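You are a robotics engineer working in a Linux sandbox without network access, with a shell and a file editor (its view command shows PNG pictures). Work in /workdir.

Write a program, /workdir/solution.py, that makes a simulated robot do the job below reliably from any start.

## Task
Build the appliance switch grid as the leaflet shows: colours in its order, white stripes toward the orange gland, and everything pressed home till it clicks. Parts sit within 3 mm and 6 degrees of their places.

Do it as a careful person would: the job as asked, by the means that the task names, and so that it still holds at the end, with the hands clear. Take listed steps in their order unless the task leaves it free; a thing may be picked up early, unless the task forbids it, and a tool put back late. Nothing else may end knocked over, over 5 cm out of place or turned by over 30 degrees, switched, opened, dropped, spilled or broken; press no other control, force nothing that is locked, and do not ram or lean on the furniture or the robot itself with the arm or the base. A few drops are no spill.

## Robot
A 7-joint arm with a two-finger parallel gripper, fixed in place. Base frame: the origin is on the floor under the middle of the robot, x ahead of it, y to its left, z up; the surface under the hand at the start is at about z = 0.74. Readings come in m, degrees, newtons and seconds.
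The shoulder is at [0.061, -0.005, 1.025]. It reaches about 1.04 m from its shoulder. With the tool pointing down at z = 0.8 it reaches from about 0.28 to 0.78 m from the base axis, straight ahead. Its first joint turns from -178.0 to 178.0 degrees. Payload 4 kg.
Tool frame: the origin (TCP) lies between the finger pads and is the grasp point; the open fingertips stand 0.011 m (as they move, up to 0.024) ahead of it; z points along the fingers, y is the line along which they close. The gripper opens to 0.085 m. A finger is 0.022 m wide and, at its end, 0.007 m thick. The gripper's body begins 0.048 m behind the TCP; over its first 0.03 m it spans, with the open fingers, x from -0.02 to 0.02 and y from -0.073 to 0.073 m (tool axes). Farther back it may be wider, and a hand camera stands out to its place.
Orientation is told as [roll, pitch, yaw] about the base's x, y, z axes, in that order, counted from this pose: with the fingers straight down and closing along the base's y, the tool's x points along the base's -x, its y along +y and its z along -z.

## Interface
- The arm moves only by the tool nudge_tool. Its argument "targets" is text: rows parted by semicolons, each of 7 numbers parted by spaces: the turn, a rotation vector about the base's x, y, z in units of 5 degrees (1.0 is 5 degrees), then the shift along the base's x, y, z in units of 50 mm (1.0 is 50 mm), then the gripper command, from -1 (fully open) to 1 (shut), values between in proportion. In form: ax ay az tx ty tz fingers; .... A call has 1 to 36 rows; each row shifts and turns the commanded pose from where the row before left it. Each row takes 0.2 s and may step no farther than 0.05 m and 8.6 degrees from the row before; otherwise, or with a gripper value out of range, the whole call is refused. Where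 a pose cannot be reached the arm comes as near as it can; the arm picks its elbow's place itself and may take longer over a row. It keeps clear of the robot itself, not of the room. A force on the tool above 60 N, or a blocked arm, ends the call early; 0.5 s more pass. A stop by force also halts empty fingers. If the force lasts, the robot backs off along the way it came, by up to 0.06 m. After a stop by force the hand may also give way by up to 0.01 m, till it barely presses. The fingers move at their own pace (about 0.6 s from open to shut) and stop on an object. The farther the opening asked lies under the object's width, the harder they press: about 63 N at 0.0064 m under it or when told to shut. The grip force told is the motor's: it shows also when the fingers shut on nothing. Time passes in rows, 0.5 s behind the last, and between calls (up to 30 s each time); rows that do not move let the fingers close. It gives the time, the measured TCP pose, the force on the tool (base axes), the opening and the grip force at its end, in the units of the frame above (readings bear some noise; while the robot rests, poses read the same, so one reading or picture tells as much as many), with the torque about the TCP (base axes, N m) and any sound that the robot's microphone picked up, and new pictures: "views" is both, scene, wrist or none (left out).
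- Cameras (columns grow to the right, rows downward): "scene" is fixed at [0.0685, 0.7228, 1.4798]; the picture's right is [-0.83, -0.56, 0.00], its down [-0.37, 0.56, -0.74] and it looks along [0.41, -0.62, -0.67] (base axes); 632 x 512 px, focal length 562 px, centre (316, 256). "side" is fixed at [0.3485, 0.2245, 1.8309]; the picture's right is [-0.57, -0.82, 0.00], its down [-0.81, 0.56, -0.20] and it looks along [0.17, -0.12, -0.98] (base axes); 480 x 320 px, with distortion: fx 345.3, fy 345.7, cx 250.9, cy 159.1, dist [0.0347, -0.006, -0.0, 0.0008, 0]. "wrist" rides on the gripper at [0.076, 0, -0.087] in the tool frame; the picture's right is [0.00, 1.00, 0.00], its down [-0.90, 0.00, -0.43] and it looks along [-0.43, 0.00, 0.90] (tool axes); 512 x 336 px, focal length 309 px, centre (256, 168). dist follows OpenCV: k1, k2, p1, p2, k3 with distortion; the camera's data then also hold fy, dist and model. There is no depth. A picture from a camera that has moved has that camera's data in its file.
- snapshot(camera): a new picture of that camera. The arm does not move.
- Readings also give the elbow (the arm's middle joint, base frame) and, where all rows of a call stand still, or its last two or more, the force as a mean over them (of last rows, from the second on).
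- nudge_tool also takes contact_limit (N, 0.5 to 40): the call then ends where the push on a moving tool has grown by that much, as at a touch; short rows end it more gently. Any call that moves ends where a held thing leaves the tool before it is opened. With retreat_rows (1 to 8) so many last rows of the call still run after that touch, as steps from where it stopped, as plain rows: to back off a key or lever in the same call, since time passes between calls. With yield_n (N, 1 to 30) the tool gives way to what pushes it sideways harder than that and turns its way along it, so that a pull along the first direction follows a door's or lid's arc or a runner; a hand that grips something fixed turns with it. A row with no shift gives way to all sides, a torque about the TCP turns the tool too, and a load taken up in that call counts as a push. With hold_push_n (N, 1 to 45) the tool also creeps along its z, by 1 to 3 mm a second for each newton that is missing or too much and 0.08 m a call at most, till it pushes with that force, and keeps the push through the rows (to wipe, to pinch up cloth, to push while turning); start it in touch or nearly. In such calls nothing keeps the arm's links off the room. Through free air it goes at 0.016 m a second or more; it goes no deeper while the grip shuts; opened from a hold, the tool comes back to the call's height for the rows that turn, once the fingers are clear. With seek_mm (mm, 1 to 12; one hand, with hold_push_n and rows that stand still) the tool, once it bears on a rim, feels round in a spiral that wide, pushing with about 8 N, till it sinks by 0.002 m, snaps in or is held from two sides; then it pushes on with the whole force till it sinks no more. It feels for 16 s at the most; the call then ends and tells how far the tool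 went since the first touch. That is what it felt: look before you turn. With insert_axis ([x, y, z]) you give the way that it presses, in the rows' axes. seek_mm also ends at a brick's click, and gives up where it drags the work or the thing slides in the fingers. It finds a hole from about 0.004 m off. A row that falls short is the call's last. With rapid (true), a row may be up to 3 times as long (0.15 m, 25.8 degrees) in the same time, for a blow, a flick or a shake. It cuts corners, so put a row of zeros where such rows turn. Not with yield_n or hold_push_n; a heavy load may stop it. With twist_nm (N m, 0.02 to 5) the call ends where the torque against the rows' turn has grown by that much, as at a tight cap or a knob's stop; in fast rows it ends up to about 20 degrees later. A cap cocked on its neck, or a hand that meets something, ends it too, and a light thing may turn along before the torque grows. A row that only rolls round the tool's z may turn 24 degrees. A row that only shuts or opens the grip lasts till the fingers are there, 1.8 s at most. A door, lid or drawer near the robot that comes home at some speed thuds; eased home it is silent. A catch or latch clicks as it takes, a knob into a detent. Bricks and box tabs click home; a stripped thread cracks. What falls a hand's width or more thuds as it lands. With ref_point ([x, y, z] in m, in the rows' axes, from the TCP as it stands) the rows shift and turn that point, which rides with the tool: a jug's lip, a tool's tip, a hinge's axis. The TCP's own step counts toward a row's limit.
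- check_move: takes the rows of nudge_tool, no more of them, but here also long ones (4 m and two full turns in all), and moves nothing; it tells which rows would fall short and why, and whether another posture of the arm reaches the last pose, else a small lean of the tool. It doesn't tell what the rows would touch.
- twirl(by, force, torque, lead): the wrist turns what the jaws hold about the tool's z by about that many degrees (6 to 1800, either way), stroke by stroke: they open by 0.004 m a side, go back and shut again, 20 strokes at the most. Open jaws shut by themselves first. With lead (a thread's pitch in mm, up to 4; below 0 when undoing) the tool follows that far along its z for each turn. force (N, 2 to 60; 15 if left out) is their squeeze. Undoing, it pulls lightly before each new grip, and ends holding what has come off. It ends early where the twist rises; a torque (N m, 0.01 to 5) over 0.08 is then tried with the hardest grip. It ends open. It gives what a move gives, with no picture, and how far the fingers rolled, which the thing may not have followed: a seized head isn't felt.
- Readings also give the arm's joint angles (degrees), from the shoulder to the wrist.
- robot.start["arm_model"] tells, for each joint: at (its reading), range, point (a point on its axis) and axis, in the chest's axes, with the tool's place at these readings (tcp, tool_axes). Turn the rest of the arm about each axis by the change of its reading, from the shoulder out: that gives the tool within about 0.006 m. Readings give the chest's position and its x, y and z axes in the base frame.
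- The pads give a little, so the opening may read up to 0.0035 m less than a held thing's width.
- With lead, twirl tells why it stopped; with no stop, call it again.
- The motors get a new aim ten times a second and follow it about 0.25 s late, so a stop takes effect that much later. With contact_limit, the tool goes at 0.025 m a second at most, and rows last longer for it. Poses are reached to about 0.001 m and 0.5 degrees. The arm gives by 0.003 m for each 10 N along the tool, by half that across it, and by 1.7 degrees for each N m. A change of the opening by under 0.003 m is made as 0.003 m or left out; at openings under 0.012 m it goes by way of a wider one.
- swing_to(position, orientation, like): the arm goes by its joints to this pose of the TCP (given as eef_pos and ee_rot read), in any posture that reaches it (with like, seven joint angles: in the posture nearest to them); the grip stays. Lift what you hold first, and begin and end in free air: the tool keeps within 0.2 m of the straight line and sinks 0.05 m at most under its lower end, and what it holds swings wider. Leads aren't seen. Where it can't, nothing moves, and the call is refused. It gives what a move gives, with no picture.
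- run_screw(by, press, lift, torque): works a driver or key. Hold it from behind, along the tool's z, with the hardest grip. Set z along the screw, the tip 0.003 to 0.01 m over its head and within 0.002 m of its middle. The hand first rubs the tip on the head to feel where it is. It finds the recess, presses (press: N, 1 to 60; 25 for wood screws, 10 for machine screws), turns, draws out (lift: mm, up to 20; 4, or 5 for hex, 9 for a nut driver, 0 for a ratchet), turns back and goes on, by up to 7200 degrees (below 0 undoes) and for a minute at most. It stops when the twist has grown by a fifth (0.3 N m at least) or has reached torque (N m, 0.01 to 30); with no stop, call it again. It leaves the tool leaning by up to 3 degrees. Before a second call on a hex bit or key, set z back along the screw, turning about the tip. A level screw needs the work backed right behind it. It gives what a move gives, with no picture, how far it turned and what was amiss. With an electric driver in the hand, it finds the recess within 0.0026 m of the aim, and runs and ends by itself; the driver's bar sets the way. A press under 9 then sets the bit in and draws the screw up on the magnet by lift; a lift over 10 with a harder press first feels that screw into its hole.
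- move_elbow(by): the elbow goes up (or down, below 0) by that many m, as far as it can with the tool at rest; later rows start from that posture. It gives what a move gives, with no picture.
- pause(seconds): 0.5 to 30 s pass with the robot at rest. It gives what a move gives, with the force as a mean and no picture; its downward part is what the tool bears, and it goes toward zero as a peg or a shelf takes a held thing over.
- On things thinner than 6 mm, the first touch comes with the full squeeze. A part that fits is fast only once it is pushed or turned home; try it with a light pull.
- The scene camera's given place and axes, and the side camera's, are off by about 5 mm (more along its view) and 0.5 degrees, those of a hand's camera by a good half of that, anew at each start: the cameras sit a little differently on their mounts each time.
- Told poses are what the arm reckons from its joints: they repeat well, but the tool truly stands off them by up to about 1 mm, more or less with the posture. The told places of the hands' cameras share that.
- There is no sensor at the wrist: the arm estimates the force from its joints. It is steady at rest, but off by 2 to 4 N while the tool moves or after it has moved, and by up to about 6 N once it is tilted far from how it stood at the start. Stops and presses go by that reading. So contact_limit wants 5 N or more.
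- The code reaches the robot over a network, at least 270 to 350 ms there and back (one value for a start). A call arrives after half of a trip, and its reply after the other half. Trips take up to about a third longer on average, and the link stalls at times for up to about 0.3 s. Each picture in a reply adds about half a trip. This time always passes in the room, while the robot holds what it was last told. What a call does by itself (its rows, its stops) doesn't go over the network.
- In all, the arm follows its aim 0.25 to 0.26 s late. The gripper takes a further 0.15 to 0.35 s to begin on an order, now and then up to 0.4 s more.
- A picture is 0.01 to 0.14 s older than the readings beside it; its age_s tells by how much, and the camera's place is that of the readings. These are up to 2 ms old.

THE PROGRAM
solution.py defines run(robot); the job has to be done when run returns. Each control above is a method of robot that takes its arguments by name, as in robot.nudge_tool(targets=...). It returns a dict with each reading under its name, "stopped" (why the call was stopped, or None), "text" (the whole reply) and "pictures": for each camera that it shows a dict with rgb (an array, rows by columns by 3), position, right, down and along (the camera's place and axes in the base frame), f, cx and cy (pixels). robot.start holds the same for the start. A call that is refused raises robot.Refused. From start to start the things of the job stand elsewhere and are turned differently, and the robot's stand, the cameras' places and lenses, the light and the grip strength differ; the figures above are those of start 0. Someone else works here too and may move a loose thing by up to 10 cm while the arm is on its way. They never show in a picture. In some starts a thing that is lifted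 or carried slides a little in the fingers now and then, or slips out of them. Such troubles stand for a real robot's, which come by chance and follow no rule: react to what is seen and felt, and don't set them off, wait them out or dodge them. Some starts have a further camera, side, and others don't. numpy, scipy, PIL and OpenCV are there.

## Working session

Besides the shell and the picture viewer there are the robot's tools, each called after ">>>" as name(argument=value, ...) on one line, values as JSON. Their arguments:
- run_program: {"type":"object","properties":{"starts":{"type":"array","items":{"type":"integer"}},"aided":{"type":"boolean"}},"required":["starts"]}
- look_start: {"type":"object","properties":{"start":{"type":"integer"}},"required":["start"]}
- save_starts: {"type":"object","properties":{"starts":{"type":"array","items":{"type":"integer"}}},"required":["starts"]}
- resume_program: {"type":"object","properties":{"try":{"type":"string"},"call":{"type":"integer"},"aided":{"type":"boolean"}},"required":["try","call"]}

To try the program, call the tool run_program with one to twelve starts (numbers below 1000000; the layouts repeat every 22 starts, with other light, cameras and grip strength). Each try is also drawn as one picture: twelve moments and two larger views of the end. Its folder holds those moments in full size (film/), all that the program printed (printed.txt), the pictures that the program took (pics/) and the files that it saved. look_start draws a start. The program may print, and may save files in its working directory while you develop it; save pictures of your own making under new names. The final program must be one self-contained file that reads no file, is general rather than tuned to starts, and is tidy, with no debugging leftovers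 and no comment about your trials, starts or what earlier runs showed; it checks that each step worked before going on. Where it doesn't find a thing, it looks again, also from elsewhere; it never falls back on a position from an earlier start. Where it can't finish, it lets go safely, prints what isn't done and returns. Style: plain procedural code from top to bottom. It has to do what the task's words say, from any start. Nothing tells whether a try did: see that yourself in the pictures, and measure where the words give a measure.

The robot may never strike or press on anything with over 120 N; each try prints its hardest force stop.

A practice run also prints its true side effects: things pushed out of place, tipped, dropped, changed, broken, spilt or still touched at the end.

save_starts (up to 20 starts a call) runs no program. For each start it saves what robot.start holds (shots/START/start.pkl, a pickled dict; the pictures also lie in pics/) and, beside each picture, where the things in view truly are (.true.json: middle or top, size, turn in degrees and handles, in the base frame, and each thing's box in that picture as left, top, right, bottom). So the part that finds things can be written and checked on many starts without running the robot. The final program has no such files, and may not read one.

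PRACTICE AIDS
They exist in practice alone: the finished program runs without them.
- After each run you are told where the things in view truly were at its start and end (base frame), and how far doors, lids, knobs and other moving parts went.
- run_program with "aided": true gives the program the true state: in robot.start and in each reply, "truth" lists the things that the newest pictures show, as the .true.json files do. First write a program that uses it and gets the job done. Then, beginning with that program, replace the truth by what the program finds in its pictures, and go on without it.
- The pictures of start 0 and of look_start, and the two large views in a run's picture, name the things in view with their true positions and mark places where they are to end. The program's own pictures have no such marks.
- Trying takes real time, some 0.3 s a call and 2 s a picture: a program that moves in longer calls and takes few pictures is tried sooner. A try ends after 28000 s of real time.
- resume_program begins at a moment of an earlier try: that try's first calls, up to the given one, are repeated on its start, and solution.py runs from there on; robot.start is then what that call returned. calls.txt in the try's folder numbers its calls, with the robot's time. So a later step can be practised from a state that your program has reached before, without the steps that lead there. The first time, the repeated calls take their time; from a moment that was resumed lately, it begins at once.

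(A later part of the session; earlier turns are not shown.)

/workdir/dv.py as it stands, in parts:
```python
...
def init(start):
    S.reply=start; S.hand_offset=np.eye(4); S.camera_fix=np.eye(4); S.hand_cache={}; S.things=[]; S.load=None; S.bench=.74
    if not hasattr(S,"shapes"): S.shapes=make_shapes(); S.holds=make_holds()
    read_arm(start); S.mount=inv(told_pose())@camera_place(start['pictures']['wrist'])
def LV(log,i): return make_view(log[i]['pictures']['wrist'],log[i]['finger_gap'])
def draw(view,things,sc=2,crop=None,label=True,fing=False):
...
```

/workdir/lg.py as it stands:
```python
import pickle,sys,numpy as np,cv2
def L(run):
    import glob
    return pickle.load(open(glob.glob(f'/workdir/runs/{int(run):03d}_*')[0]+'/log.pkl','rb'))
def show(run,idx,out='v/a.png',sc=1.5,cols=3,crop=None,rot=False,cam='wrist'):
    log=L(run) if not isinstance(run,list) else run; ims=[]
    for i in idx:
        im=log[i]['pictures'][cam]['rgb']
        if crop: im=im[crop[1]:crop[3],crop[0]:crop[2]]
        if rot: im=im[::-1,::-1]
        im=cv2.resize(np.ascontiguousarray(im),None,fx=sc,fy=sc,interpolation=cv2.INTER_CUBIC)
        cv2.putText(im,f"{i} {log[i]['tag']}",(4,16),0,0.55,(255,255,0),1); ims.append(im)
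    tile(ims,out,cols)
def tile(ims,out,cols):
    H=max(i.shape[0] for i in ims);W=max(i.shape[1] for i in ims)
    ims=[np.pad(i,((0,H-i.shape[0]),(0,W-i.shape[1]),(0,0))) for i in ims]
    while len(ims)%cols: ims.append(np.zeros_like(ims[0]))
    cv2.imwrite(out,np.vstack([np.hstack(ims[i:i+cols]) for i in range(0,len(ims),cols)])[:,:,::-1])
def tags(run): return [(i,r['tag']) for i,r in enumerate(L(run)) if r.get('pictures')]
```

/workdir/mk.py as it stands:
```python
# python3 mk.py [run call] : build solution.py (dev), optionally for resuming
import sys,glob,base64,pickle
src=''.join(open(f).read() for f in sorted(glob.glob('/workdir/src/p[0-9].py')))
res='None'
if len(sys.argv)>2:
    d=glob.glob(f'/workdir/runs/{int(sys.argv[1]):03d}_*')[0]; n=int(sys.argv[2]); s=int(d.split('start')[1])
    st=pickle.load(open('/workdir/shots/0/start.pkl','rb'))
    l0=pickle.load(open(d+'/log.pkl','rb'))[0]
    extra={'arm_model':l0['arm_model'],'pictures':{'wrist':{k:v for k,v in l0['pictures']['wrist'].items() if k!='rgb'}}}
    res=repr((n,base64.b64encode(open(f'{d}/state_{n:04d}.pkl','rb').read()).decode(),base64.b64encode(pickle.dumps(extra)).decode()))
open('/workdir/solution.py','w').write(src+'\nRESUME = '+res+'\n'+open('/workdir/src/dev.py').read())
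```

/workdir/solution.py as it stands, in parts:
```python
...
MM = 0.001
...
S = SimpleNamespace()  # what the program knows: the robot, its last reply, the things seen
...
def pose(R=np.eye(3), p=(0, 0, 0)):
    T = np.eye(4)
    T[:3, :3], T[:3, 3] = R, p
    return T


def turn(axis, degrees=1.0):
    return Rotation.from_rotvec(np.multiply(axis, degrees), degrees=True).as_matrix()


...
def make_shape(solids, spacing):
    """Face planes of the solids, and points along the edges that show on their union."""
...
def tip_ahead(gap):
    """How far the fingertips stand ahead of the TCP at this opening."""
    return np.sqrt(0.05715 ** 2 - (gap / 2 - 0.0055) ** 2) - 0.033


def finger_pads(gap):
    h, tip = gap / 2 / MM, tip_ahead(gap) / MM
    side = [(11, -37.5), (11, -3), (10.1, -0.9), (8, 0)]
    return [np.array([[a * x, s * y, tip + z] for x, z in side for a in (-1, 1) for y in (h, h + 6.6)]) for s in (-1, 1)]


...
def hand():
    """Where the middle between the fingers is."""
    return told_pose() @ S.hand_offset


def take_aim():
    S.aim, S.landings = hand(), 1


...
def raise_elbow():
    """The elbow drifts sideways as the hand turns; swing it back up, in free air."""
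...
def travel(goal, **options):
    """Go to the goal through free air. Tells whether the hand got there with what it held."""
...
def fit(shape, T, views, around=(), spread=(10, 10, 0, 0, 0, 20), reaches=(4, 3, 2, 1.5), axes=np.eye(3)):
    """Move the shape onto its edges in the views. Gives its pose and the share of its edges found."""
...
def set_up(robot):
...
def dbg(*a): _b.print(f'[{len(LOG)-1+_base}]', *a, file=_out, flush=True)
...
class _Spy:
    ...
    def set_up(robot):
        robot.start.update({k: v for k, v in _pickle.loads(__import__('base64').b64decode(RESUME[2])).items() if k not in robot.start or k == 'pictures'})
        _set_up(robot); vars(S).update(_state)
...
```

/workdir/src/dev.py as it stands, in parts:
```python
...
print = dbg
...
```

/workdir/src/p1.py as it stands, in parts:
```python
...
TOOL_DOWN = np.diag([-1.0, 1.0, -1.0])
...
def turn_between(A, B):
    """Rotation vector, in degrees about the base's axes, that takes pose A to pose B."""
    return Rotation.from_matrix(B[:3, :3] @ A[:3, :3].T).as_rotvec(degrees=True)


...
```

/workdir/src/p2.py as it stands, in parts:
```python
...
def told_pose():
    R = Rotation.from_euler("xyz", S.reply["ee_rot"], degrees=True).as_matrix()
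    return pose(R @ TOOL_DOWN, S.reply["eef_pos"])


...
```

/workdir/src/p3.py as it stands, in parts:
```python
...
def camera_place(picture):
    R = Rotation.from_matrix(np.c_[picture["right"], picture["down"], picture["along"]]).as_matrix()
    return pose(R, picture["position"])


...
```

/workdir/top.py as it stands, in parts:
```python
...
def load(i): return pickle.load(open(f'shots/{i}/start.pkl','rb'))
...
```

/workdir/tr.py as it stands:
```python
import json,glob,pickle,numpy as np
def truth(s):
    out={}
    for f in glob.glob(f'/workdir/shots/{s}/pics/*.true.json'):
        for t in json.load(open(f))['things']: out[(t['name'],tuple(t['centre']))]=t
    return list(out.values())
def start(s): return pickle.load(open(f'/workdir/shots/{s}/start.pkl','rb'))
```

>>> run_program(starts=[1])

```text
start 1: the program ran to its end; ended at 155 s after 63 calls; force stops 0; side effects: none; picture: runs/015_start1/film.png
truly, at the start (base frame, m): brown fuse middle [0.77, -0.083, 0.753], turned -90.0 degrees; brown fuse middle [0.77, -0.173, 0.753], turned -90.0 degrees; black fuse middle [0.77, -0.038, 0.753], turned -90.0 degrees; red fuse middle [0.77, -0.128, 0.753], turned -90.0 degrees; grid frame middle [0.476, 0.393, 0.745], turned 149.0 degrees; grid frame middle [0.645, 0.317, 0.745], turned -9.0 degrees; washer switch middle [0.556, -0.211, 0.752], turned -175.0 degrees; fridge switch middle [0.408, 0.007, 0.752], turned 99.0 degrees; hood switch middle [0.551, 0.125, 0.752], turned -11.0 degrees; hob switch middle [0.657, -0.308, 0.752], turned 115.0 degrees; fuse holder middle [0.704, 0.008, 0.752], turned -92.0 degrees; fuse holder middle [0.492, 0.03, 0.752], turned -25.0 degrees; fuse holder middle [0.786, 0.042, 0.752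], turned 70.0 degrees; fuse holder middle [0.561, -0.06, 0.752], turned -1.0 degrees; fuse cap middle [0.858, 0.473, 0.748], turned -15.0 degrees; fuse cap middle [0.727, 0.389, 0.748], turned -175.0 degrees
truly, at the end (base frame, m): black fuse middle [0.77, -0.038, 0.753], turned -90.0 degrees; grid frame middle [0.7, 0.15, 0.792], turned 90.0 degrees; grid frame middle [0.645, 0.317, 0.745], turned -9.0 degrees; washer switch middle [0.556, -0.211, 0.752], turned -175.0 degrees; fridge switch middle [0.408, 0.007, 0.752], turned 99.0 degrees; hood switch middle [0.551, 0.125, 0.752], turned -11.0 degrees; hob switch middle [0.657, -0.308, 0.752], turned 115.0 degrees; fuse holder middle [0.704, 0.008, 0.752], turned -92.0 degrees; fuse holder middle [0.492, 0.03, 0.752], turned -25.0 degrees; fuse holder middle [0.786, 0.042, 0.752], turned 70.0 degrees; fuse holder middle [0.561, -0.06, 0.752], turned -1.0 degrees; fuse cap middle [0.858, 0.473, 0.748], turned -15.0 degrees; fuse cap middle [0.727, 0.389, 0.748], turned -175.0 degrees; fuse cap middle [0.551, 0.264, 0.748], turned 95.0 degrees; fuse cap middle [0.848, 0.578, 0.748], turned -109.0 degrees; cover plate middle [0.655, 0.522, 0.773], turned -90.0 degrees
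```

```bash
cd /workdir; cat runs/015_start1/out.txt; tail -22 runs/015_start1/moves.txt | cut -c1-230
```

```text
[42] fuses [0.43 1.35 0.38 0.1 ] ['brown', 'red', 'brown', 'black']
[42] ['green', 'blue', 'yellow', 'red'] fix [1.18 0.37 1.45] [-0.09 -0.23 -0.02] hand [-0.04 -0.83  0.04] box [0.67 0.15 0.74] -0.04
[42] bo-mi(0.670,0.149,0,0.0) le-wh(0.951,0.164,60,0.0) ra-br(0.770,-0.106,0,0.0) st-br(0.656,0.521,0,0.0) sw-gr(0.555,-0.213,85,1.7) sw-re(0.656,-0.309,85,1.6) ho-wh(0.704,0.006,85,1.5) ho-wh(0.561,-0.062,85,1.5) fr-gr(0.645,0.316,0,1.6) fr-gr(0.476,0.392,0,1.7) sw-bl(0.408,0.006,85,1.5) ho-wh(0.491,0.028,85,1.4) ca-bl(0.727,0.387,0,1.4) ca-bl(0.551,0.263,0,1.4) pl-wh(0.655,0.521,0,1.6) ca-bl(0.858,0.473,90,1.4) ca-bl(0.849,0.577,90,1.4) ho-wh(0.786,0.040,85,1.7) sw-ye(0.552,0.123,85,1.6) fu-br(0.770,-0.174,0,0.0) fu-re(0.770,-0.129,0,0.0) fu-br(0.770,-0.084,0,0.0) fu-bl(0.770,-0.039,0,0.0)
[42] ===== 2 frame grey clock 113.9
[45] grey frame [0.48 0.39 0.74] tilt 0 grip 61 0 0.03 final
[47] last look 0.8 0.9
[47]   shift [-0.51 -0.41  0.  ] turn [ 0.    0.   -0.04]
[50]   miss [ 0.65  0.18 -0.75] gap 0.0612
[53]   load 0.6 [ 0.88 -0.29  1.04] [ 0.04 -0.56  0.09]
[53]   sight [ 0.04 -0.1  -0.08  0.   -0.04  0.07] 447
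[55]   touch at 2.0 [-0.3   2.32]
[56]   push 22 False 1.2
[57]   push 34 False 1.1
[58]   push 45 False 0.3
[62]   sight [-0.1  -0.   -0.07 -0.   -0.04  0.05] 593
[62]   seated 0.68 [-0.16 -0.35  1.35] [0.1  0.1  0.38]
[62] Stopped: the grey frame did not click home.
[63] real time 124 in calls 101 pictures 24
42 take_view<view_from<view_of<read_rack<survey<surve {'camera': 'wrist'} 113.9 [0.7104, -0.1454, 0.7998] [-0.3, 60.4, -148.9] F [2.2, 2.0, 1.2] g 0.0853 0.0 q [-34, 60, 0, 92, -96, 53, 148] ['taken']
43 travel<view_from<view_of<look_at<choose<install<in  120.5 [0.4728, 0.3866, 0.8919] [0.0, 15.7, -136.4] F [0.5, 1.2, -0.3] g 0.0853 0.0 q [62, 35, 30, 94, -28, 41, 24] 
44 raise_elbow<view_from<view_of<look_at<choose<insta {'position': [0.4728, 0.3866, 0.8919], 'orientation': [0.0, 15.7, -136.4], 'like': [43.16442134589082, 33.05837324350413, 0.0, 93.5826300632359, -0.192917984055971, 37.65958509
45 take_view<view_from<view_of<look_at<choose<install {'camera': 'wrist'} 123.0 [0.4733, 0.3868, 0.8921] [-0.2, 15.8, -136.4] F [0.5, 0.7, -0.7] g 0.0853 0.0 q [42, 33, 0, 93, 0, 37, 0] ['taken']
46 travel<pick_up<install<install  127.0 [0.4762, 0.3914, 0.8028] [0.0, 0.0, -120.5] F [-0.4, 0.0, 1.3] g 0.0725 0.0 q [40, 49, -4, 77, 3, 53, 13] 
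47 take_view<pick_up<install<install {'camera': 'wrist'} 127.0 [0.4762, 0.3914, 0.8028] [0.0, 0.0, -120.5] F [-0.4, 0.0, 1.3] g 0.0725 0.0 q [40, 49, -4, 77, 3, 53, 13] ['taken']
48 pick_up<install<install  128.7 [0.4757, 0.3906, 0.7889] [0.1, 0.1, -120.6] F [-0.8, -0.1, -0.6] g 0.0725 0.2 q [40, 50, -4, 78, 4, 51, 13] 
49 pick_up<install<install {'contact_limit': 8} 131.1 [0.4759, 0.3906, 0.7576] [0.0, 0.1, -120.6] F [0.6, 1.6, 1.4] g 0.0725 0.0 q [41, 53, -3, 78, 4, 48, 13] 
50 set_opening<pick_up<install<install  133.1 [0.4763, 0.391, 0.7588] [0.0, 0.0, -120.6] F [0.88, 1.43, 2.66] g 0.0612 77.4 q [41, 53, -3, 78, 4, 48, 13] 
51 pick_up<install<install  134.6 [0.4764, 0.3906, 0.808] [0.0, -0.2, -120.6] F [1.1, 0.5, 0.8] g 0.0612 77.4 q [40, 49, -4, 76, 4, 54, 13] 
52 travel<aim_at<thread<fit_in<install<install  137.6 [0.6985, 0.1479, 0.8252] [0.2, 0.0, 179.9] F [1.3, 0.4, 0.5] g 0.0612 77.4 q [16, 58, 8, 51, -7, 70, -9] 
53 take_view<aim_at<thread<fit_in<install<install {'camera': 'wrist'} 137.6 [0.6985, 0.1479, 0.8252] [0.2, 0.0, 179.9] F [1.3, 0.4, 0.5] g 0.0612 77.4 q [16, 58, 8, 51, -7, 70, -9] ['taken']
54 thread<fit_in<install<install  139.3 [0.6981, 0.1475, 0.8171] [0.4, 0.6, -180.0] F [1.3, -0.3, -0.6] g 0.0612 77.1 q [16, 58, 8, 53, -7, 68, -9] 
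55 thread<fit_in<install<install {'contact_limit': 7} 141.2 [0.6981, 0.1497, 0.8066] [0.2, 0.5, -179.9] F [3.4, 1.9, 0.1] g 0.0612 77.5 q [16, 59, 8, 53, -7, 67, -9] ["stopped in row 5: the force on the tool changed by as much as 
56 push<press_home<fit_in<install<install {'hold_push_n': 22, 'insert_axis': [0.0007655361410941738, 1.5336162332635656e-05, -0.9999997068595661]} 143.6 [0.6989, 0.1497, 0.8057] [0.1, 0.6, -179.9] F [-3.54, 2.22, 17.61] g 0.0612 7
57 push<press_home<fit_in<install<install {'hold_push_n': 34, 'insert_axis': [0.0007655361410941738, 1.5336162332635656e-05, -0.9999997068595661]} 146.0 [0.6989, 0.1498, 0.8056] [0.0, 0.9, -180.0] F [-11.3, 0.54, 32.19] g 0.0612 7
58 push<press_home<fit_in<install<install {'hold_push_n': 45, 'insert_axis': [0.0007655361410941738, 1.5336162332635656e-05, -0.9999997068595661]} 148.3 [0.6993, 0.1499, 0.8048] [-0.1, 1.4, -179.9] F [-16.65, -0.54, 42.74] g 0.061
59 push<press_home<fit_in<install<install {'hold_push_n': 2, 'insert_axis': [0.0007655361410941738, 1.5336162332635656e-05, -0.9999997068595661]} 150.7 [0.6986, 0.1492, 0.8058] [0.1, 0.6, -179.8] F [-1.79, 2.71, 10.39] g 0.0612 78
60 set_opening<let_go<fit_in<install<install  152.2 [0.698, 0.1471, 0.8056] [0.1, 0.6, -179.8] F [1.05, 2.37, 1.55] g 0.0699 0.1 q [16, 59, 8, 53, -7, 66, -9] 
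61 let_go<fit_in<install<install  153.2 [0.6972, 0.1471, 0.8507] [0.1, 0.7, -179.9] F [1.3, 1.7, -0.7] g 0.0699 0.1 q [16, 56, 8, 51, -6, 71, -9] 
62 take_view<check_seated<fit_in<install<install {'camera': 'wrist'} 153.2 [0.6972, 0.1471, 0.8507] [0.1, 0.7, -179.9] F [1.3, 1.7, -0.7] g 0.0699 0.1 q [16, 56, 8, 51, -6, 71, -9] ['taken']
63   155.1 [0.6971, 0.1473, 0.9309] [0.1, 0.7, -179.8] F [0.7, 1.0, -0.4] g 0.0699 0.0 q [15, 53, 8, 43, -6, 83, -9] 
```

```bash
cd /workdir && python3 -c "
from lg import *
l=L(15)
for i in range(54,61): r=l[i]; print(i,r['eef_pos'],r['ee_rot'],r['wrist_force'],r['ft_torque'],r['finger_gap'],r['joint angles'],r['text'].split('\n')[-1][:200] if 'chest' not in r['text'].split('\n')[-1] else '', 'snap' in r['text'])
show(l,[47,53,62],sc=1.3)
"; cat runs/008_start0/printed.txt | head; cat runs/015_start1/calls.txt | sed -n 54,60p | cut -c1-250
```

```text
54 [0.6981, 0.1475, 0.8171] [0.4, 0.6, -180.0] [1.3, -0.3, -0.6] [0.43, 0.1, -0.35] 0.0612 [16.4, 58.8, 8.4, 53.0, -7.2, 68.2, -9.3]  False
55 [0.6981, 0.1497, 0.8066] [0.2, 0.5, -179.9] [3.4, 1.9, 0.1] [0.39, 0.15, -0.13] 0.0612 [16.4, 59.5, 8.2, 53.4, -7.4, 67.0, -9.2] stopped in row 5: the force on the tool changed by as much as was asked; the commanded pose now lies on the row's line, as far along as the tool got False
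56 [0.6989, 0.1497, 0.8057] [0.1, 0.6, -179.9] [-6.1, 1.7, 22.9] [0.24, 0.45, -0.2] 0.0612 [16.3, 59.8, 8.1, 53.1, -7.4, 67.0, -9.2]  False
57 [0.6989, 0.1498, 0.8056] [0.0, 0.9, -180.0] [-11.9, 0.4, 33.0] [0.23, 0.42, -0.3] 0.0612 [16.3, 59.6, 8.1, 53.6, -7.4, 66.4, -9.3]  False
58 [0.6993, 0.1499, 0.8048] [-0.1, 1.4, -179.9] [-16.9, -0.3, 44.2] [0.24, 0.27, -0.24] 0.0612 [16.3, 59.4, 8.0, 54.4, -7.4, 65.3, -9.1]  False
59 [0.6986, 0.1492, 0.8058] [0.1, 0.6, -179.8] [2.0, 3.8, 1.6] [0.37, 0.07, -0.16] 0.0612 [16.2, 59.6, 8.0, 53.5, -7.3, 66.7, -9.2]  False
60 [0.698, 0.1471, 0.8056] [0.1, 0.6, -179.8] [0.1, 1.5, 1.5] [0.17, -0.03, -0.16] 0.0699 [16.1, 59.4, 8.0, 53.9, -7.3, 66.5, -9.0]  False
Traceback (most recent call last):
  File "solution.py", line 111, in run
    module([.53039,-.20627,.75304],156.5,.03,-.042)
    ~~~~~~^^^^^^^^^^^^^^^^^^^^^^^^^^^^^^^^^^^^^^^^^
  File "solution.py", line 101, in module
    swing(p+[0,0,.12],R); grip(gapcmd(.04)); go(p+M@u*.035,R,'wrist'); fine(p,R); grip(1,'wrist'); lift(.07,'wrist')
54 139.3 s nudge_tool
55 141.2 s nudge_tool
56 143.6 s nudge_tool
57 146.0 s nudge_tool
58 148.3 s nudge_tool
59 150.7 s nudge_tool
60 152.2 s nudge_tool
```

View /workdir/v/a.png

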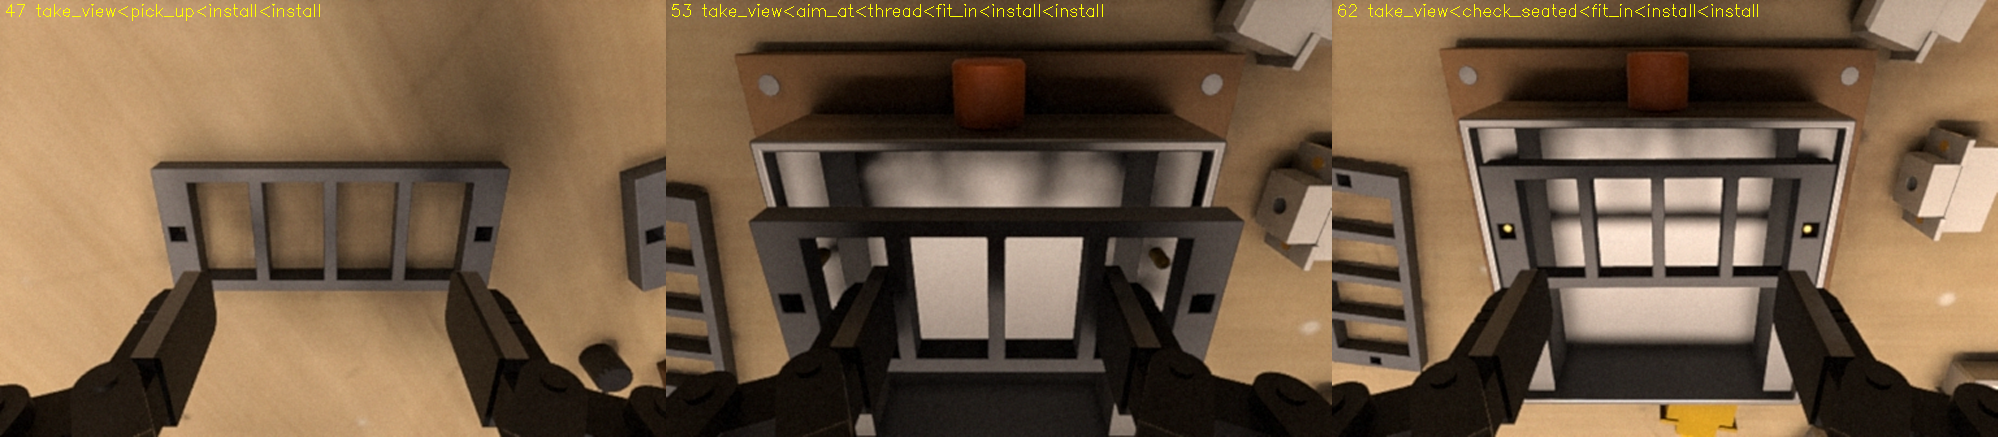

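```bash
cd /workdir && cat >> dv.py <<'EOF'
def restore(run,n=None):
    d=glob.glob(f'/workdir/runs/{int(run):03d}_*')[0]; log=L(run); init(log[0])
    fs=sorted(glob.glob(d+'/state_*.pkl')); base=0
    if 'RESUME = (' in open(d+'/solution.py').read(): base=int(fs[0][-8:-4])
    f=[f for f in fs if n is None or int(f[-8:-4])<=n][-1]
    vars(S).update(pickle.load(open(f,'rb')))
    return [None]*base+log
def NS(kind,T,colour='white'): return SimpleNamespace(kind=kind,T=T,colour=colour)
EOF
cat > t4.py <<'EOF'
from dv import *
log=restore(15,42)
ims=[]
v=LV(log,38); S.shapes['pads']=make_shape(finger_pads(v.gap),1); v.fingers[:]=0; v.rgb=np.clip(v.rgb/255,0,1)**.6*255
ims.append(draw(v,[NS('pads',v.hand)],3)[500:,300:1240])
v=LV(log,47); S.shapes['pads']=make_shape(finger_pads(v.gap),1); v.fingers[:]=0; v.rgb=np.clip(v.rgb/255,0,1)**.6*255
ims.append(draw(v,[NS('pads',v.hand)],3)[500:,300:1240])
v=LV(log,53); held=pose(turn(Z,90)@np.diag([1,-1,-1.]),(0.0008,0,tip_ahead(.0612)+.0015+.001))
for sp in (.15,2):
    T,s=fit(S.shapes['frame'],v.hand@held,[v],(),(3,sp,2,.2,3,.2),(8,5,4,3,2,1.5),v.hand[:3,:3]); print(s,(inv(v.hand)@T-held)[:3,3]*1000)
    ims.append(draw(v,[NS('frame',T),S.box],2))
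tile(ims,'v/a.png',2)
EOF
python3 t4.py
```

```text
0.602828405087212 [ 0.7209 -0.2908 -0.6961]
0.607028216157482 [ 0.7201 -0.3783 -0.6937]
```

View /workdir/v/a.png

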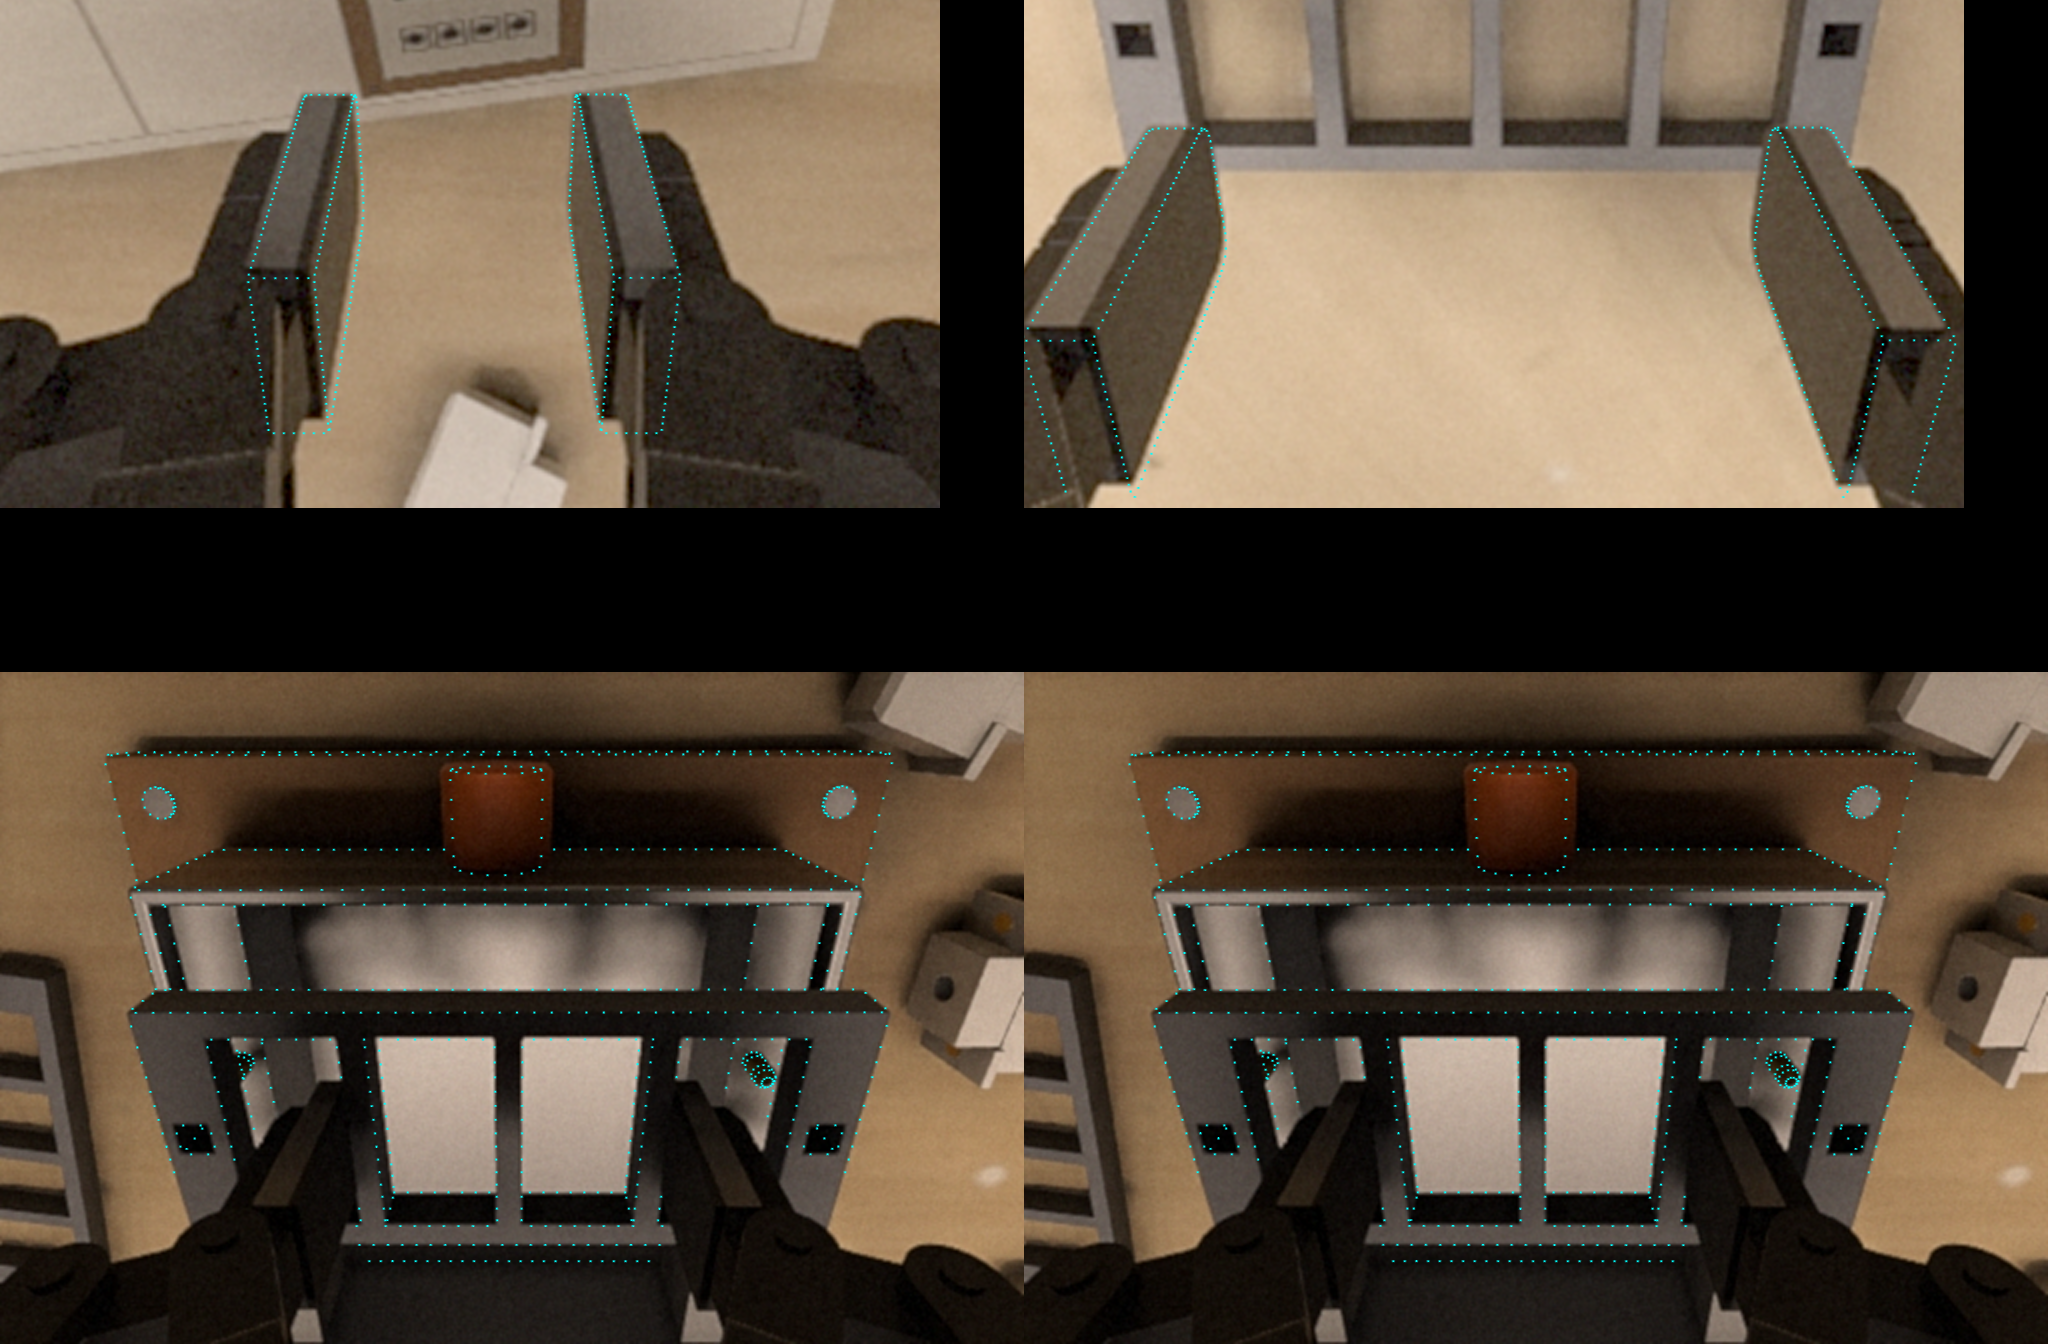

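```bash
cd /workdir && cat > t4.py <<'EOF'
from dv import *
np.set_printoptions(precision=4)
log=restore(15,42)
print(S.box.T[:3,3], S.mount[:3,3], S.hand_offset[:3,3])
for i in range(51,62):
    S.reply=log[i]; print(i,hand()[:3,3], log[i].get('pictures',{}).get('wrist',{}).get('position'))
v=LV(log,53); print(v.hand[:3,3], v.told[:3,3], turn_between(v.hand,pose(turn(Z,180)@TOOL_DOWN)))
S.reply=log[52]; print(inv(told_pose())@v.told, S.mount)
EOF
python3 t4.py
```

```text
[0.6701 0.1486 0.7385] [ 0.0763 -0.0012 -0.0866] [-0.     -0.0008  0.    ]
51 [0.4757 0.391  0.808 ] None
52 [0.6985 0.1487 0.8252] None
53 [0.6985 0.1487 0.8252] [0.7751 0.1461 0.9116]
54 [0.6981 0.1483 0.8171] None
55 [0.6981 0.1505 0.8066] None
56 [0.6989 0.1505 0.8057] None
57 [0.6989 0.1506 0.8056] None
58 [0.6993 0.1507 0.8048] None
59 [0.6986 0.15   0.8058] None
60 [0.698  0.1479 0.8056] None
61 [0.6972 0.1479 0.8507] None
[0.6988 0.1455 0.825 ] [0.7751 0.1461 0.9116] [ 0.0526 -0.0002 -0.0676]
[[ 0.001  -0.9027 -0.4303  0.0766]
 [ 1.      0.0015 -0.0009  0.002 ]
 [ 0.0014 -0.4303  0.9027 -0.0864]
 [ 0.      0.      0.      1.    ]] [[-0.0019 -0.9027 -0.4303  0.0763]
 [ 1.     -0.0022  0.0002 -0.0012]
 [-0.0012 -0.4303  0.9027 -0.0866]
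 [ 0.      0.      0.      1.    ]]
```

```bash
cd /workdir && cat > t4.py <<'EOF'
from dv import *
np.set_printoptions(precision=2)
for run in (15,14,12,9):
  log=L(run); init(log[0]); print(run)
  for i,r in enumerate(log):
    if r.get('pictures') and 'wrist' in r['pictures'] and (run==15 or i<8):
        S.reply=r; m=inv(told_pose())@camera_place(r['pictures']['wrist']); print(i,m[:3,3]*1000,turn_between(S.mount,m),r['ee_rot'],r['eef_pos'],r['pictures']['wrist'].get('age_s'))
EOF
python3 t4.py
```

```text
15
0 [ 76.3   -1.22 -86.6 ] [0. 0. 0.] [-0.1, 0.0, 0.1] [0.4559, -0.1144, 1.0263] 0.051
2 [ 77.07   1.49 -86.49] [ 0.05 -0.05  0.  ] [0.0, 20.5, 149.9] [0.4662, -0.2357, 1.0905] 0.049
4 [ 75.65   1.71 -86.79] [ 0.12 -0.01  0.01] [0.4, 20.5, -174.9] [0.5279, 0.0395, 1.0902] 0.024
6 [ 75.45   1.03 -87.17] [ 0.08 -0.02  0.03] [0.1, 20.4, -140.1] [0.4196, 0.3002, 1.0902] 0.04
8 [ 75.21   0.52 -87.34] [ 0.01  0.   -0.  ] [-0.2, 37.7, -128.0] [0.4655, 0.5165, 1.0748] 0.024
10 [ 75.57   0.44 -87.46] [ 0.03  0.02 -0.07] [-0.3, 37.6, -146.0] [0.6051, 0.3651, 1.0745] 0.038
12 [ 75.91   0.92 -86.95] [ 0.1  -0.04 -0.1 ] [-0.3, 37.6, -164.3] [0.6916, 0.1796, 1.0749] 0.05
14 [ 76.22   0.76 -87.27] [ 0.01  0.02 -0.08] [-0.3, 37.3, 177.9] [0.7159, -0.0249, 1.0744] 0.027
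16 [ 76.47   1.07 -86.52] [ 0.03 -0.05 -0.1 ] [0.1, 37.5, 160.0] [0.6763, -0.2258, 1.075] 0.045
18 [ 76.65   1.22 -86.54] [ 0.06 -0.02 -0.09] [0.0, 37.4, 141.9] [0.577, -0.4056, 1.0745] 0.046
20 [ 75.73   1.29 -86.85] [0.05 0.02 0.06] [0.1, 20.4, -166.2] [0.6599, 0.1445, 0.9957] 0.054
22 [ 74.47  -0.29 -86.85] [ 0.04  0.09 -0.03] [0.0, 0.5, -96.3] [0.6742, 0.1662, 0.8868] 0.039
25 [ 74.99  -0.12 -87.46] [ 0.05 -0.02 -0.07] [0.4, 40.5, -96.1] [0.6645, 0.0799, 0.9112] 0.024
27 [ 75.73  -1.39 -87.03] [ 0.02  0.06 -0.02] [-0.2, 0.2, -36.6] [0.6447, 0.1699, 0.9226] 0.048
30 [ 76.8    0.95 -87.26] [ 0.1   0.03 -0.06] [0.4, 0.4, 123.8] [0.6804, 0.1319, 0.8861] 0.054
32 [ 76.4    0.85 -85.85] [-0.02 -0.02 -0.11] [-0.3, 40.6, 123.5] [0.6315, 0.2055, 0.9115] 0.049
34 [ 77.52   0.04 -86.99] [ 0.03  0.04 -0.1 ] [0.0, 0.6, 63.6] [0.6555, 0.1181, 0.923] 0.056
36 [ 75.9    1.43 -86.54] [ 0.08 -0.04 -0.04] [-0.1, 40.6, -176.5] [0.8486, 0.0505, 0.9211] 0.049
38 [ 75.96   1.17 -86.76] [ 0.05 -0.05 -0.09] [-0.2, 40.6, -176.6] [0.8486, 0.0504, 0.9209] 0.056
42 [ 75.46   1.05 -87.44] [ 0.09  0.03 -0.06] [-0.3, 60.4, -148.9] [0.7104, -0.1454, 0.7998] 0.035
45 [ 74.92   0.63 -86.47] [ 0.04 -0.02 -0.03] [-0.2, 15.8, -136.4] [0.4733, 0.3868, 0.8921] 0.048
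47 [ 74.64   0.02 -87.  ] [ 0.07  0.06 -0.01] [0.0, 0.0, -120.5] [0.4762, 0.3914, 0.8028] 0.04
53 [ 76.6    1.97 -86.39] [ 0.15  0.   -0.17] [0.2, 0.0, 179.9] [0.6985, 0.1479, 0.8252] 0.056
62 [ 76.07   0.88 -87.58] [ 0.13 -0.01 -0.13] [0.1, 0.7, -179.9] [0.6972, 0.1471, 0.8507] 0.039
14
0 [ 76.3   -1.22 -86.6 ] [0. 0. 0.] [-0.1, 0.0, 0.1] [0.4559, -0.1144, 1.0263] 0.051
2 [ 77.01   1.47 -86.61] [ 0.03 -0.06  0.01] [0.1, 20.5, 149.9] [0.4652, -0.2353, 1.09] 0.044
4 [ 75.7    1.45 -86.73] [ 0.05 -0.02  0.02] [-0.1, 20.3, -175.1] [0.5277, 0.0392, 1.0904] 0.036
6 [ 75.32   1.1  -87.06] [ 0.14 -0.02 -0.03] [0.4, 20.6, -140.1] [0.4203, 0.3001, 1.0903] 0.055
12
0 [ 76.25  -0.87 -86.37] [0. 0. 0.] [0.2, 0.1, -179.9] [0.5396, 0.0093, 0.8599] 0.056
4 [ 77.4  -0.1 -86.5] [ 0.03 -0.03 -0.07] [0.0, 0.0, -90.0] [0.495, 0.2214, 0.7988] 0.04
6 [ 77.2   -0.15 -86.7 ] [ 0.06  0.   -0.08] [0.1, 0.0, -90.0] [0.4956, 0.2221, 0.769] 0.053
9
0 [ 76.3   -1.22 -86.6 ] [0. 0. 0.] [-0.1, 0.0, 0.1] [0.4559, -0.1144, 1.0263] 0.051
3 [ 76.8    1.12 -86.17] [ 0.01 -0.   -0.03] [0.0, 25.6, 135.1] [0.3131, -0.2536, 1.0885] 0.043
6 [ 75.93   1.2  -86.71] [ 0.01  0.02 -0.02] [0.3, 25.4, 179.9] [0.4179, -0.0018, 1.0889] 0.051
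```

```bash
cd /workdir && cat > t4.py <<'EOF'
from dv import *
np.set_printoptions(precision=2)
for runs in ((15,14,9),(4,5,8,10,11,12)):
  rows=[]
  for run in runs:
    log=L(run); init(log[0])
    for i,r in enumerate(log):
      if r.get('pictures') and 'wrist' in r['pictures']:
        S.reply=r; H=told_pose(); C=camera_place(r['pictures']['wrist']); rows.append((run,i,H,C,r['joint angles']))
  Rm=Rotation.from_matrix([H[:3,:3].T@C[:3,:3] for _,_,H,C,_ in rows]).mean().as_matrix()
  A=np.vstack([np.c_[C[:3,:3]@Rm.T,np.eye(3)] for _,_,H,C,_ in rows]); b=np.concatenate([C[:3,3]-H[:3,3] for _,_,H,C,_ in rows])
  x=np.linalg.lstsq(A,b,rcond=None)[0]; res=(b-A@x).reshape(-1,3)*1000; print(x*1000,res.std(0), Rm[:,2])
  for (run,i,H,C,q),e in list(zip(rows,res))[:24]: print(run,i,e,H[:3,3],np.round(q).astype(int))
import tr
for s in range(0,20,2):
    st=tr.start(s); S.reply=st; print(s,(inv(told_pose())@camera_place(st['pictures']['wrist']))[:3,3]*1000, st['pictures']['wrist']['f'], np.array(st['pictures']['wrist']['along'])@told_pose()[:3,:3])
EOF
python3 t4.py
```

```text
[ 76.18  -0.02 -86.61  -0.33  -1.26   0.1 ] [0.22 0.25 0.24] [-0.43 -0.    0.9 ]
15 0 [ 0.21  0.06 -0.12] [ 0.46 -0.11  1.03] [  22   20   53   93  -16   75 -146]
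15 2 [ 0.29 -0.36  0.13] [ 0.47 -0.24  1.09] [-4  7 30 95 -6 58  6]
15 4 [-0.11 -0.31 -0.1 ] [0.53 0.04 1.09] [15  7 12 94 -2 58  2]
15 6 [0.19 0.   0.18] [0.42 0.3  1.09] [35  7 -6 94  1 58 -1]
15 8 [ 0.   -0.01 -0.12] [0.47 0.52 1.07] [47 24 -6 83  4 36 -3]
15 10 [-0.18  0.3   0.19] [0.61 0.37 1.07] [32 23 -2 84  0 36  0]
15 12 [0.1  0.25 0.  ] [0.69 0.18 1.07] [17 23  3 84 -3 36  2]
15 14 [-0.02  0.4   0.43] [ 0.72 -0.02  1.07] [ 2 23  7 83 -7 36  6]
15 16 [0.11 0.09 0.01] [ 0.68 -0.23  1.07] [-12  23  12  84 -10  36   8]
15 18 [-0.15  0.04  0.12] [ 0.58 -0.41  1.07] [-26  24  19  84 -15  37  12]
15 20 [ 0.15  0.03 -0.05] [0.66 0.14 1.  ] [16 30  4 79 -3 51  2]
15 22 [-0.13 -0.27  0.01] [0.67 0.17 0.89] [ 10  53 -12  53   9  74  64]
15 25 [ 0.09 -0.22 -0.24] [0.66 0.08 0.91] [-12  49  -1  70 -42  71 114]
15 27 [-0.19 -0.06  0.25] [0.64 0.17 0.92] [ 18  47   5  58  -4  75 130]
15 30 [-0.04  0.22  0.52] [0.68 0.13 0.89] [ 12  52   0  54   0  74 -68]
15 32 [-0.19  0.17 -0.54] [0.63 0.21 0.91] [  50   50   21   71   27   65 -104]
15 34 [-0.42  0.08  0.24] [0.66 0.12 0.92] [  18   47   15   59  -10   76 -121]
15 36 [ 0.17 -0.12 -0.34] [0.85 0.05 0.92] [ -2  49 -10  70  19  22 -14]
15 38 [ 0.05  0.01 -0.14] [0.85 0.05 0.92] [ -2  49 -10  70  19  22 -14]
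15 42 [-0.01 -0.13 -0.3 ] [ 0.71 -0.15  0.8 ] [-34  60   0  93 -97  53 149]
15 45 [-0.11 -0.03 -0.56] [0.47 0.39 0.89] [42 33 -1 94  0 38  1]
15 47 [-0.44  0.04  0.2 ] [0.48 0.39 0.8 ] [41 49 -4 77  4 54 14]
15 53 [ 0.75 -0.73 -0.31] [0.7  0.15 0.83] [16 59  8 51 -7 70 -9]
15 62 [0.21 0.38 0.87] [0.7  0.15 0.85] [16 56  8 52 -7 72 -9]Traceback (most recent call last):
  File "/workdir/t4.py", line 6, in <module>
    log=L(run); init(log[0])
                ~~~~^^^^^^^^
  File "/workdir/dv.py", line 9, in init
    read_arm(start); S.mount=inv(told_pose())@camera_place(start['pictures']['wrist'])
                                                           ~~~~~~~~~~~~~~~~~^^^^^^^^^
KeyError: 'wrist'
```

```bash
cd /workdir && python3 mk.py 15 42 && cat >> solution.py <<'EOF'

def _run(robot):
    set_up(robot); take_aim()
    H = pose(turn(Z, 180) @ TOOL_DOWN, (0.70, 0.15, 0.90)); travel(H); raise_elbow()
    S.hand_offset = np.eye(4); mount = pose(S.mount[:3, :3], (0.07618, 0, -0.08661))
    def cam(): return camera_place(S.robot.snapshot(camera='wrist')['pictures']['wrist']) @ inv(mount)
    c0, t0, cmd = cam(), told_pose(), np.zeros(3)
    rng = np.random.default_rng(0)
    def mv(d, n=1, still=0, **kw):
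        nonlocal cmd
        d = np.array(d, float) * MM; cmd = cmd + d
        S.reply = S.robot.nudge_tool(targets=';'.join(['0 0 0 %.5f %.5f %.5f -1' % tuple(d / n / .05)] * n + ['0 0 0 0 0 0 -1'] * still), **kw)
        c = cam()
        dbg(d / MM, n, still, kw, 'cam', ((c - c0)[:3, 3] - cmd) / MM, turn_between(c0, c), 'told', ((told_pose() - t0)[:3, 3] - cmd) / MM, turn_between(t0, told_pose()))
    for d in ([20, 0, 0], [-20, 0, 0], [0, 20, 0], [0, -20, 0], [0, 0, 20], [0, 0, -20]): mv(d)
    for d in ([1, 0, -9], [-1, 0, -9], [0, 1, -9], [0, -1, -9]): mv(d)
    mv([0, 0, 36])
    for k in range(3): mv([0, 0, -12], 4, contact_limit=7)
    mv([0, 0, 0], 1, 3); mv([0, 0, 36], 1, 3)
    for d in ([.5, 0, 0], [-.5, 0, 0], [0, .5, 0], [0, -.5, 0]): mv(d, 1, 2)
EOF
```

```text
(no output)
```

>>> resume_program(try="015_start1", call=42)

```text
start 1: the program ran to its end; ended at 163 s after 43 calls; force stops 0; side effects: none; picture: runs/016_start1/film.png
truly, at the start (base frame, m): brown fuse middle [0.77, -0.083, 0.753], turned -90.0 degrees; brown fuse middle [0.77, -0.173, 0.753], turned -90.0 degrees; black fuse middle [0.77, -0.038, 0.753], turned -90.0 degrees; red fuse middle [0.77, -0.128, 0.753], turned -90.0 degrees; grid frame middle [0.476, 0.393, 0.745], turned 149.0 degrees; grid frame middle [0.645, 0.317, 0.745], turned -9.0 degrees; washer switch middle [0.556, -0.211, 0.752], turned -175.0 degrees; fridge switch middle [0.408, 0.007, 0.752], turned 99.0 degrees; hood switch middle [0.551, 0.125, 0.752], turned -11.0 degrees; hob switch middle [0.657, -0.308, 0.752], turned 115.0 degrees; fuse holder middle [0.704, 0.008, 0.752], turned -92.0 degrees; fuse holder middle [0.492, 0.03, 0.752], turned -25.0 degrees; fuse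 holder middle [0.786, 0.042, 0.752], turned 70.0 degrees; fuse holder middle [0.561, -0.06, 0.752], turned -1.0 degrees; fuse cap middle [0.858, 0.473, 0.748], turned -15.0 degrees; fuse cap middle [0.727, 0.389, 0.748], turned -175.0 degrees
truly, at the end (base frame, m): grid frame middle [0.476, 0.393, 0.745], turned 149.0 degrees; grid frame middle [0.645, 0.317, 0.745], turned -9.0 degrees; washer switch middle [0.556, -0.211, 0.752], turned -175.0 degrees; fridge switch middle [0.408, 0.007, 0.752], turned 99.0 degrees; hood switch middle [0.551, 0.125, 0.752], turned -11.0 degrees; hob switch middle [0.657, -0.308, 0.752], turned 115.0 degrees; fuse holder middle [0.704, 0.008, 0.752], turned -92.0 degrees; fuse holder middle [0.492, 0.03, 0.752], turned -25.0 degrees; fuse holder middle [0.786, 0.042, 0.752], turned 70.0 degrees; fuse holder middle [0.561, -0.06, 0.752], turned -1.0 degrees; fuse cap middle [0.858, 0.473, 0.748], turned -15.0 degrees; fuse cap middle [0.727, 0.389, 0.748], turned -175.0 degrees; fuse cap middle [0.551, 0.264, 0.748], turned 95.0 degrees; fuse cap middle [0.848, 0.578, 0.748], turned -109.0 degrees; cover plate middle [0.655, 0.522, 0.773], turned -90.0 degrees; leaflet middle [0.968, 0.169, 0.873], turned -79.0 degrees
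```

```bash
cd /workdir && cat runs/016*/out.txt
```

```text
[47] [20.  0.  0.] 1 0 {} cam [-0.31 -0.03 -0.6 ] [-0.02  0.07  0.01] told [-0.3  0.6  0. ] [-0.   0.1  0. ]
[49] [-20.   0.   0.] 1 0 {} cam [-0.34 -0.23 -0.47] [-0.01  0.03  0.01] told [-0.2  0.4 -0.5] [ 0.  -0.1  0. ]
[51] [ 0. 20.  0.] 1 0 {} cam [-0.88  0.03 -0.03] [-0.02  0.05  0.03] told [-0.3 -0.   0.6] [-0.2 -0.  -0.1]
[53] [  0. -20.   0.] 1 0 {} cam [-0.54 -0.49 -0.66] [-0.    0.03 -0.01] told [-0.1  0.9  0.3] [0.1 0.  0. ]
[55] [ 0.  0. 20.] 1 0 {} cam [-0.49 -0.17  0.19] [ 0.02 -0.01 -0.  ] told [-0.7  0.2  0.6] [0. 0. 0.]
[57] [  0.   0. -20.] 1 0 {} cam [-0.44 -0.12 -0.36] [-0.    0.03  0.02] told [0.1 0.4 0.3] [0. 0. 0.]
[59] [ 1.  0. -9.] 1 0 {} cam [-0.55 -0.71  0.04] [-0.01  0.03  0.  ] told [-0.1 -0.2  0.8] [0. 0. 0.]
[61] [-1.  0. -9.] 1 0 {} cam [-0.79  0.18 -0.02] [-0.01  0.06  0.  ] told [-0.3  0.8  0.7] [0. 0. 0.]
[63] [ 0.  1. -9.] 1 0 {} cam [ 0.03  0.08 -0.64] [-0.01  0.04  0.01] told [ 0.3  0.7 -0. ] [0. 0. 0.]
[65] [ 0. -1. -9.] 1 0 {} cam [-0.46  0.09 -0.15] [0.01 0.04 0.02] told [-0.1  0.8  0.6] [0. 0. 0.]
[67] [ 0.  0. 36.] 1 0 {} cam [ 0.16 -0.54  0.55] [-0.01 -0.04  0.03] told [-0.2  0.1  0. ] [0. 0. 0.]
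[69] [  0.   0. -12.] 4 0 {'contact_limit': 7} cam [-0.24 -0.43  0.04] [-0.    0.03  0.02] told [-0.1  0.1  0.3] [0. 0. 0.]
[71] [  0.   0. -12.] 4 0 {'contact_limit': 7} cam [-0.25 -0.22 -0.25] [-0.01  0.04  0.01] told [-0.2  0.3 -0.4] [0. 0. 0.]
[73] [  0.   0. -12.] 4 0 {'contact_limit': 7} cam [-0.16 -0.32 -0.35] [-0.01  0.04  0.01] told [0.1 0.3 0.4] [0. 0. 0.]
[75] [0. 0. 0.] 1 3 {} cam [-0.03 -0.31 -0.07] [0.   0.02 0.01] told [0.1 0.3 0.6] [0. 0. 0.]
[77] [ 0.  0. 36.] 1 3 {} cam [-0.34 -0.22 -0.46] [-0.01  0.03  0.01] told [-0.1  0.4 -0.1] [0. 0. 0.]
[79] [0.5 0.  0. ] 1 2 {} cam [-0.84 -0.22 -0.56] [-0.01  0.03  0.01] told [-0.8  0.3 -0.4] [0. 0. 0.]
[81] [-0.5  0.   0. ] 1 2 {} cam [-0.34 -0.23 -0.56] [-0.01  0.03  0.01] told [-0.3  0.3 -0.4] [0. 0. 0.]
[83] [0.  0.5 0. ] 1 2 {} cam [-0.35 -0.73 -0.56] [-0.01  0.03  0.01] told [-0.3 -0.2 -0.4] [0. 0. 0.]
[85] [ 0.  -0.5  0. ] 1 2 {} cam [-0.35 -0.23 -0.56] [-0.01  0.03  0.01] told [-0.3  0.3 -0.4] [0. 0. 0.]
[85] real time 34 in calls 30 pictures 22
```

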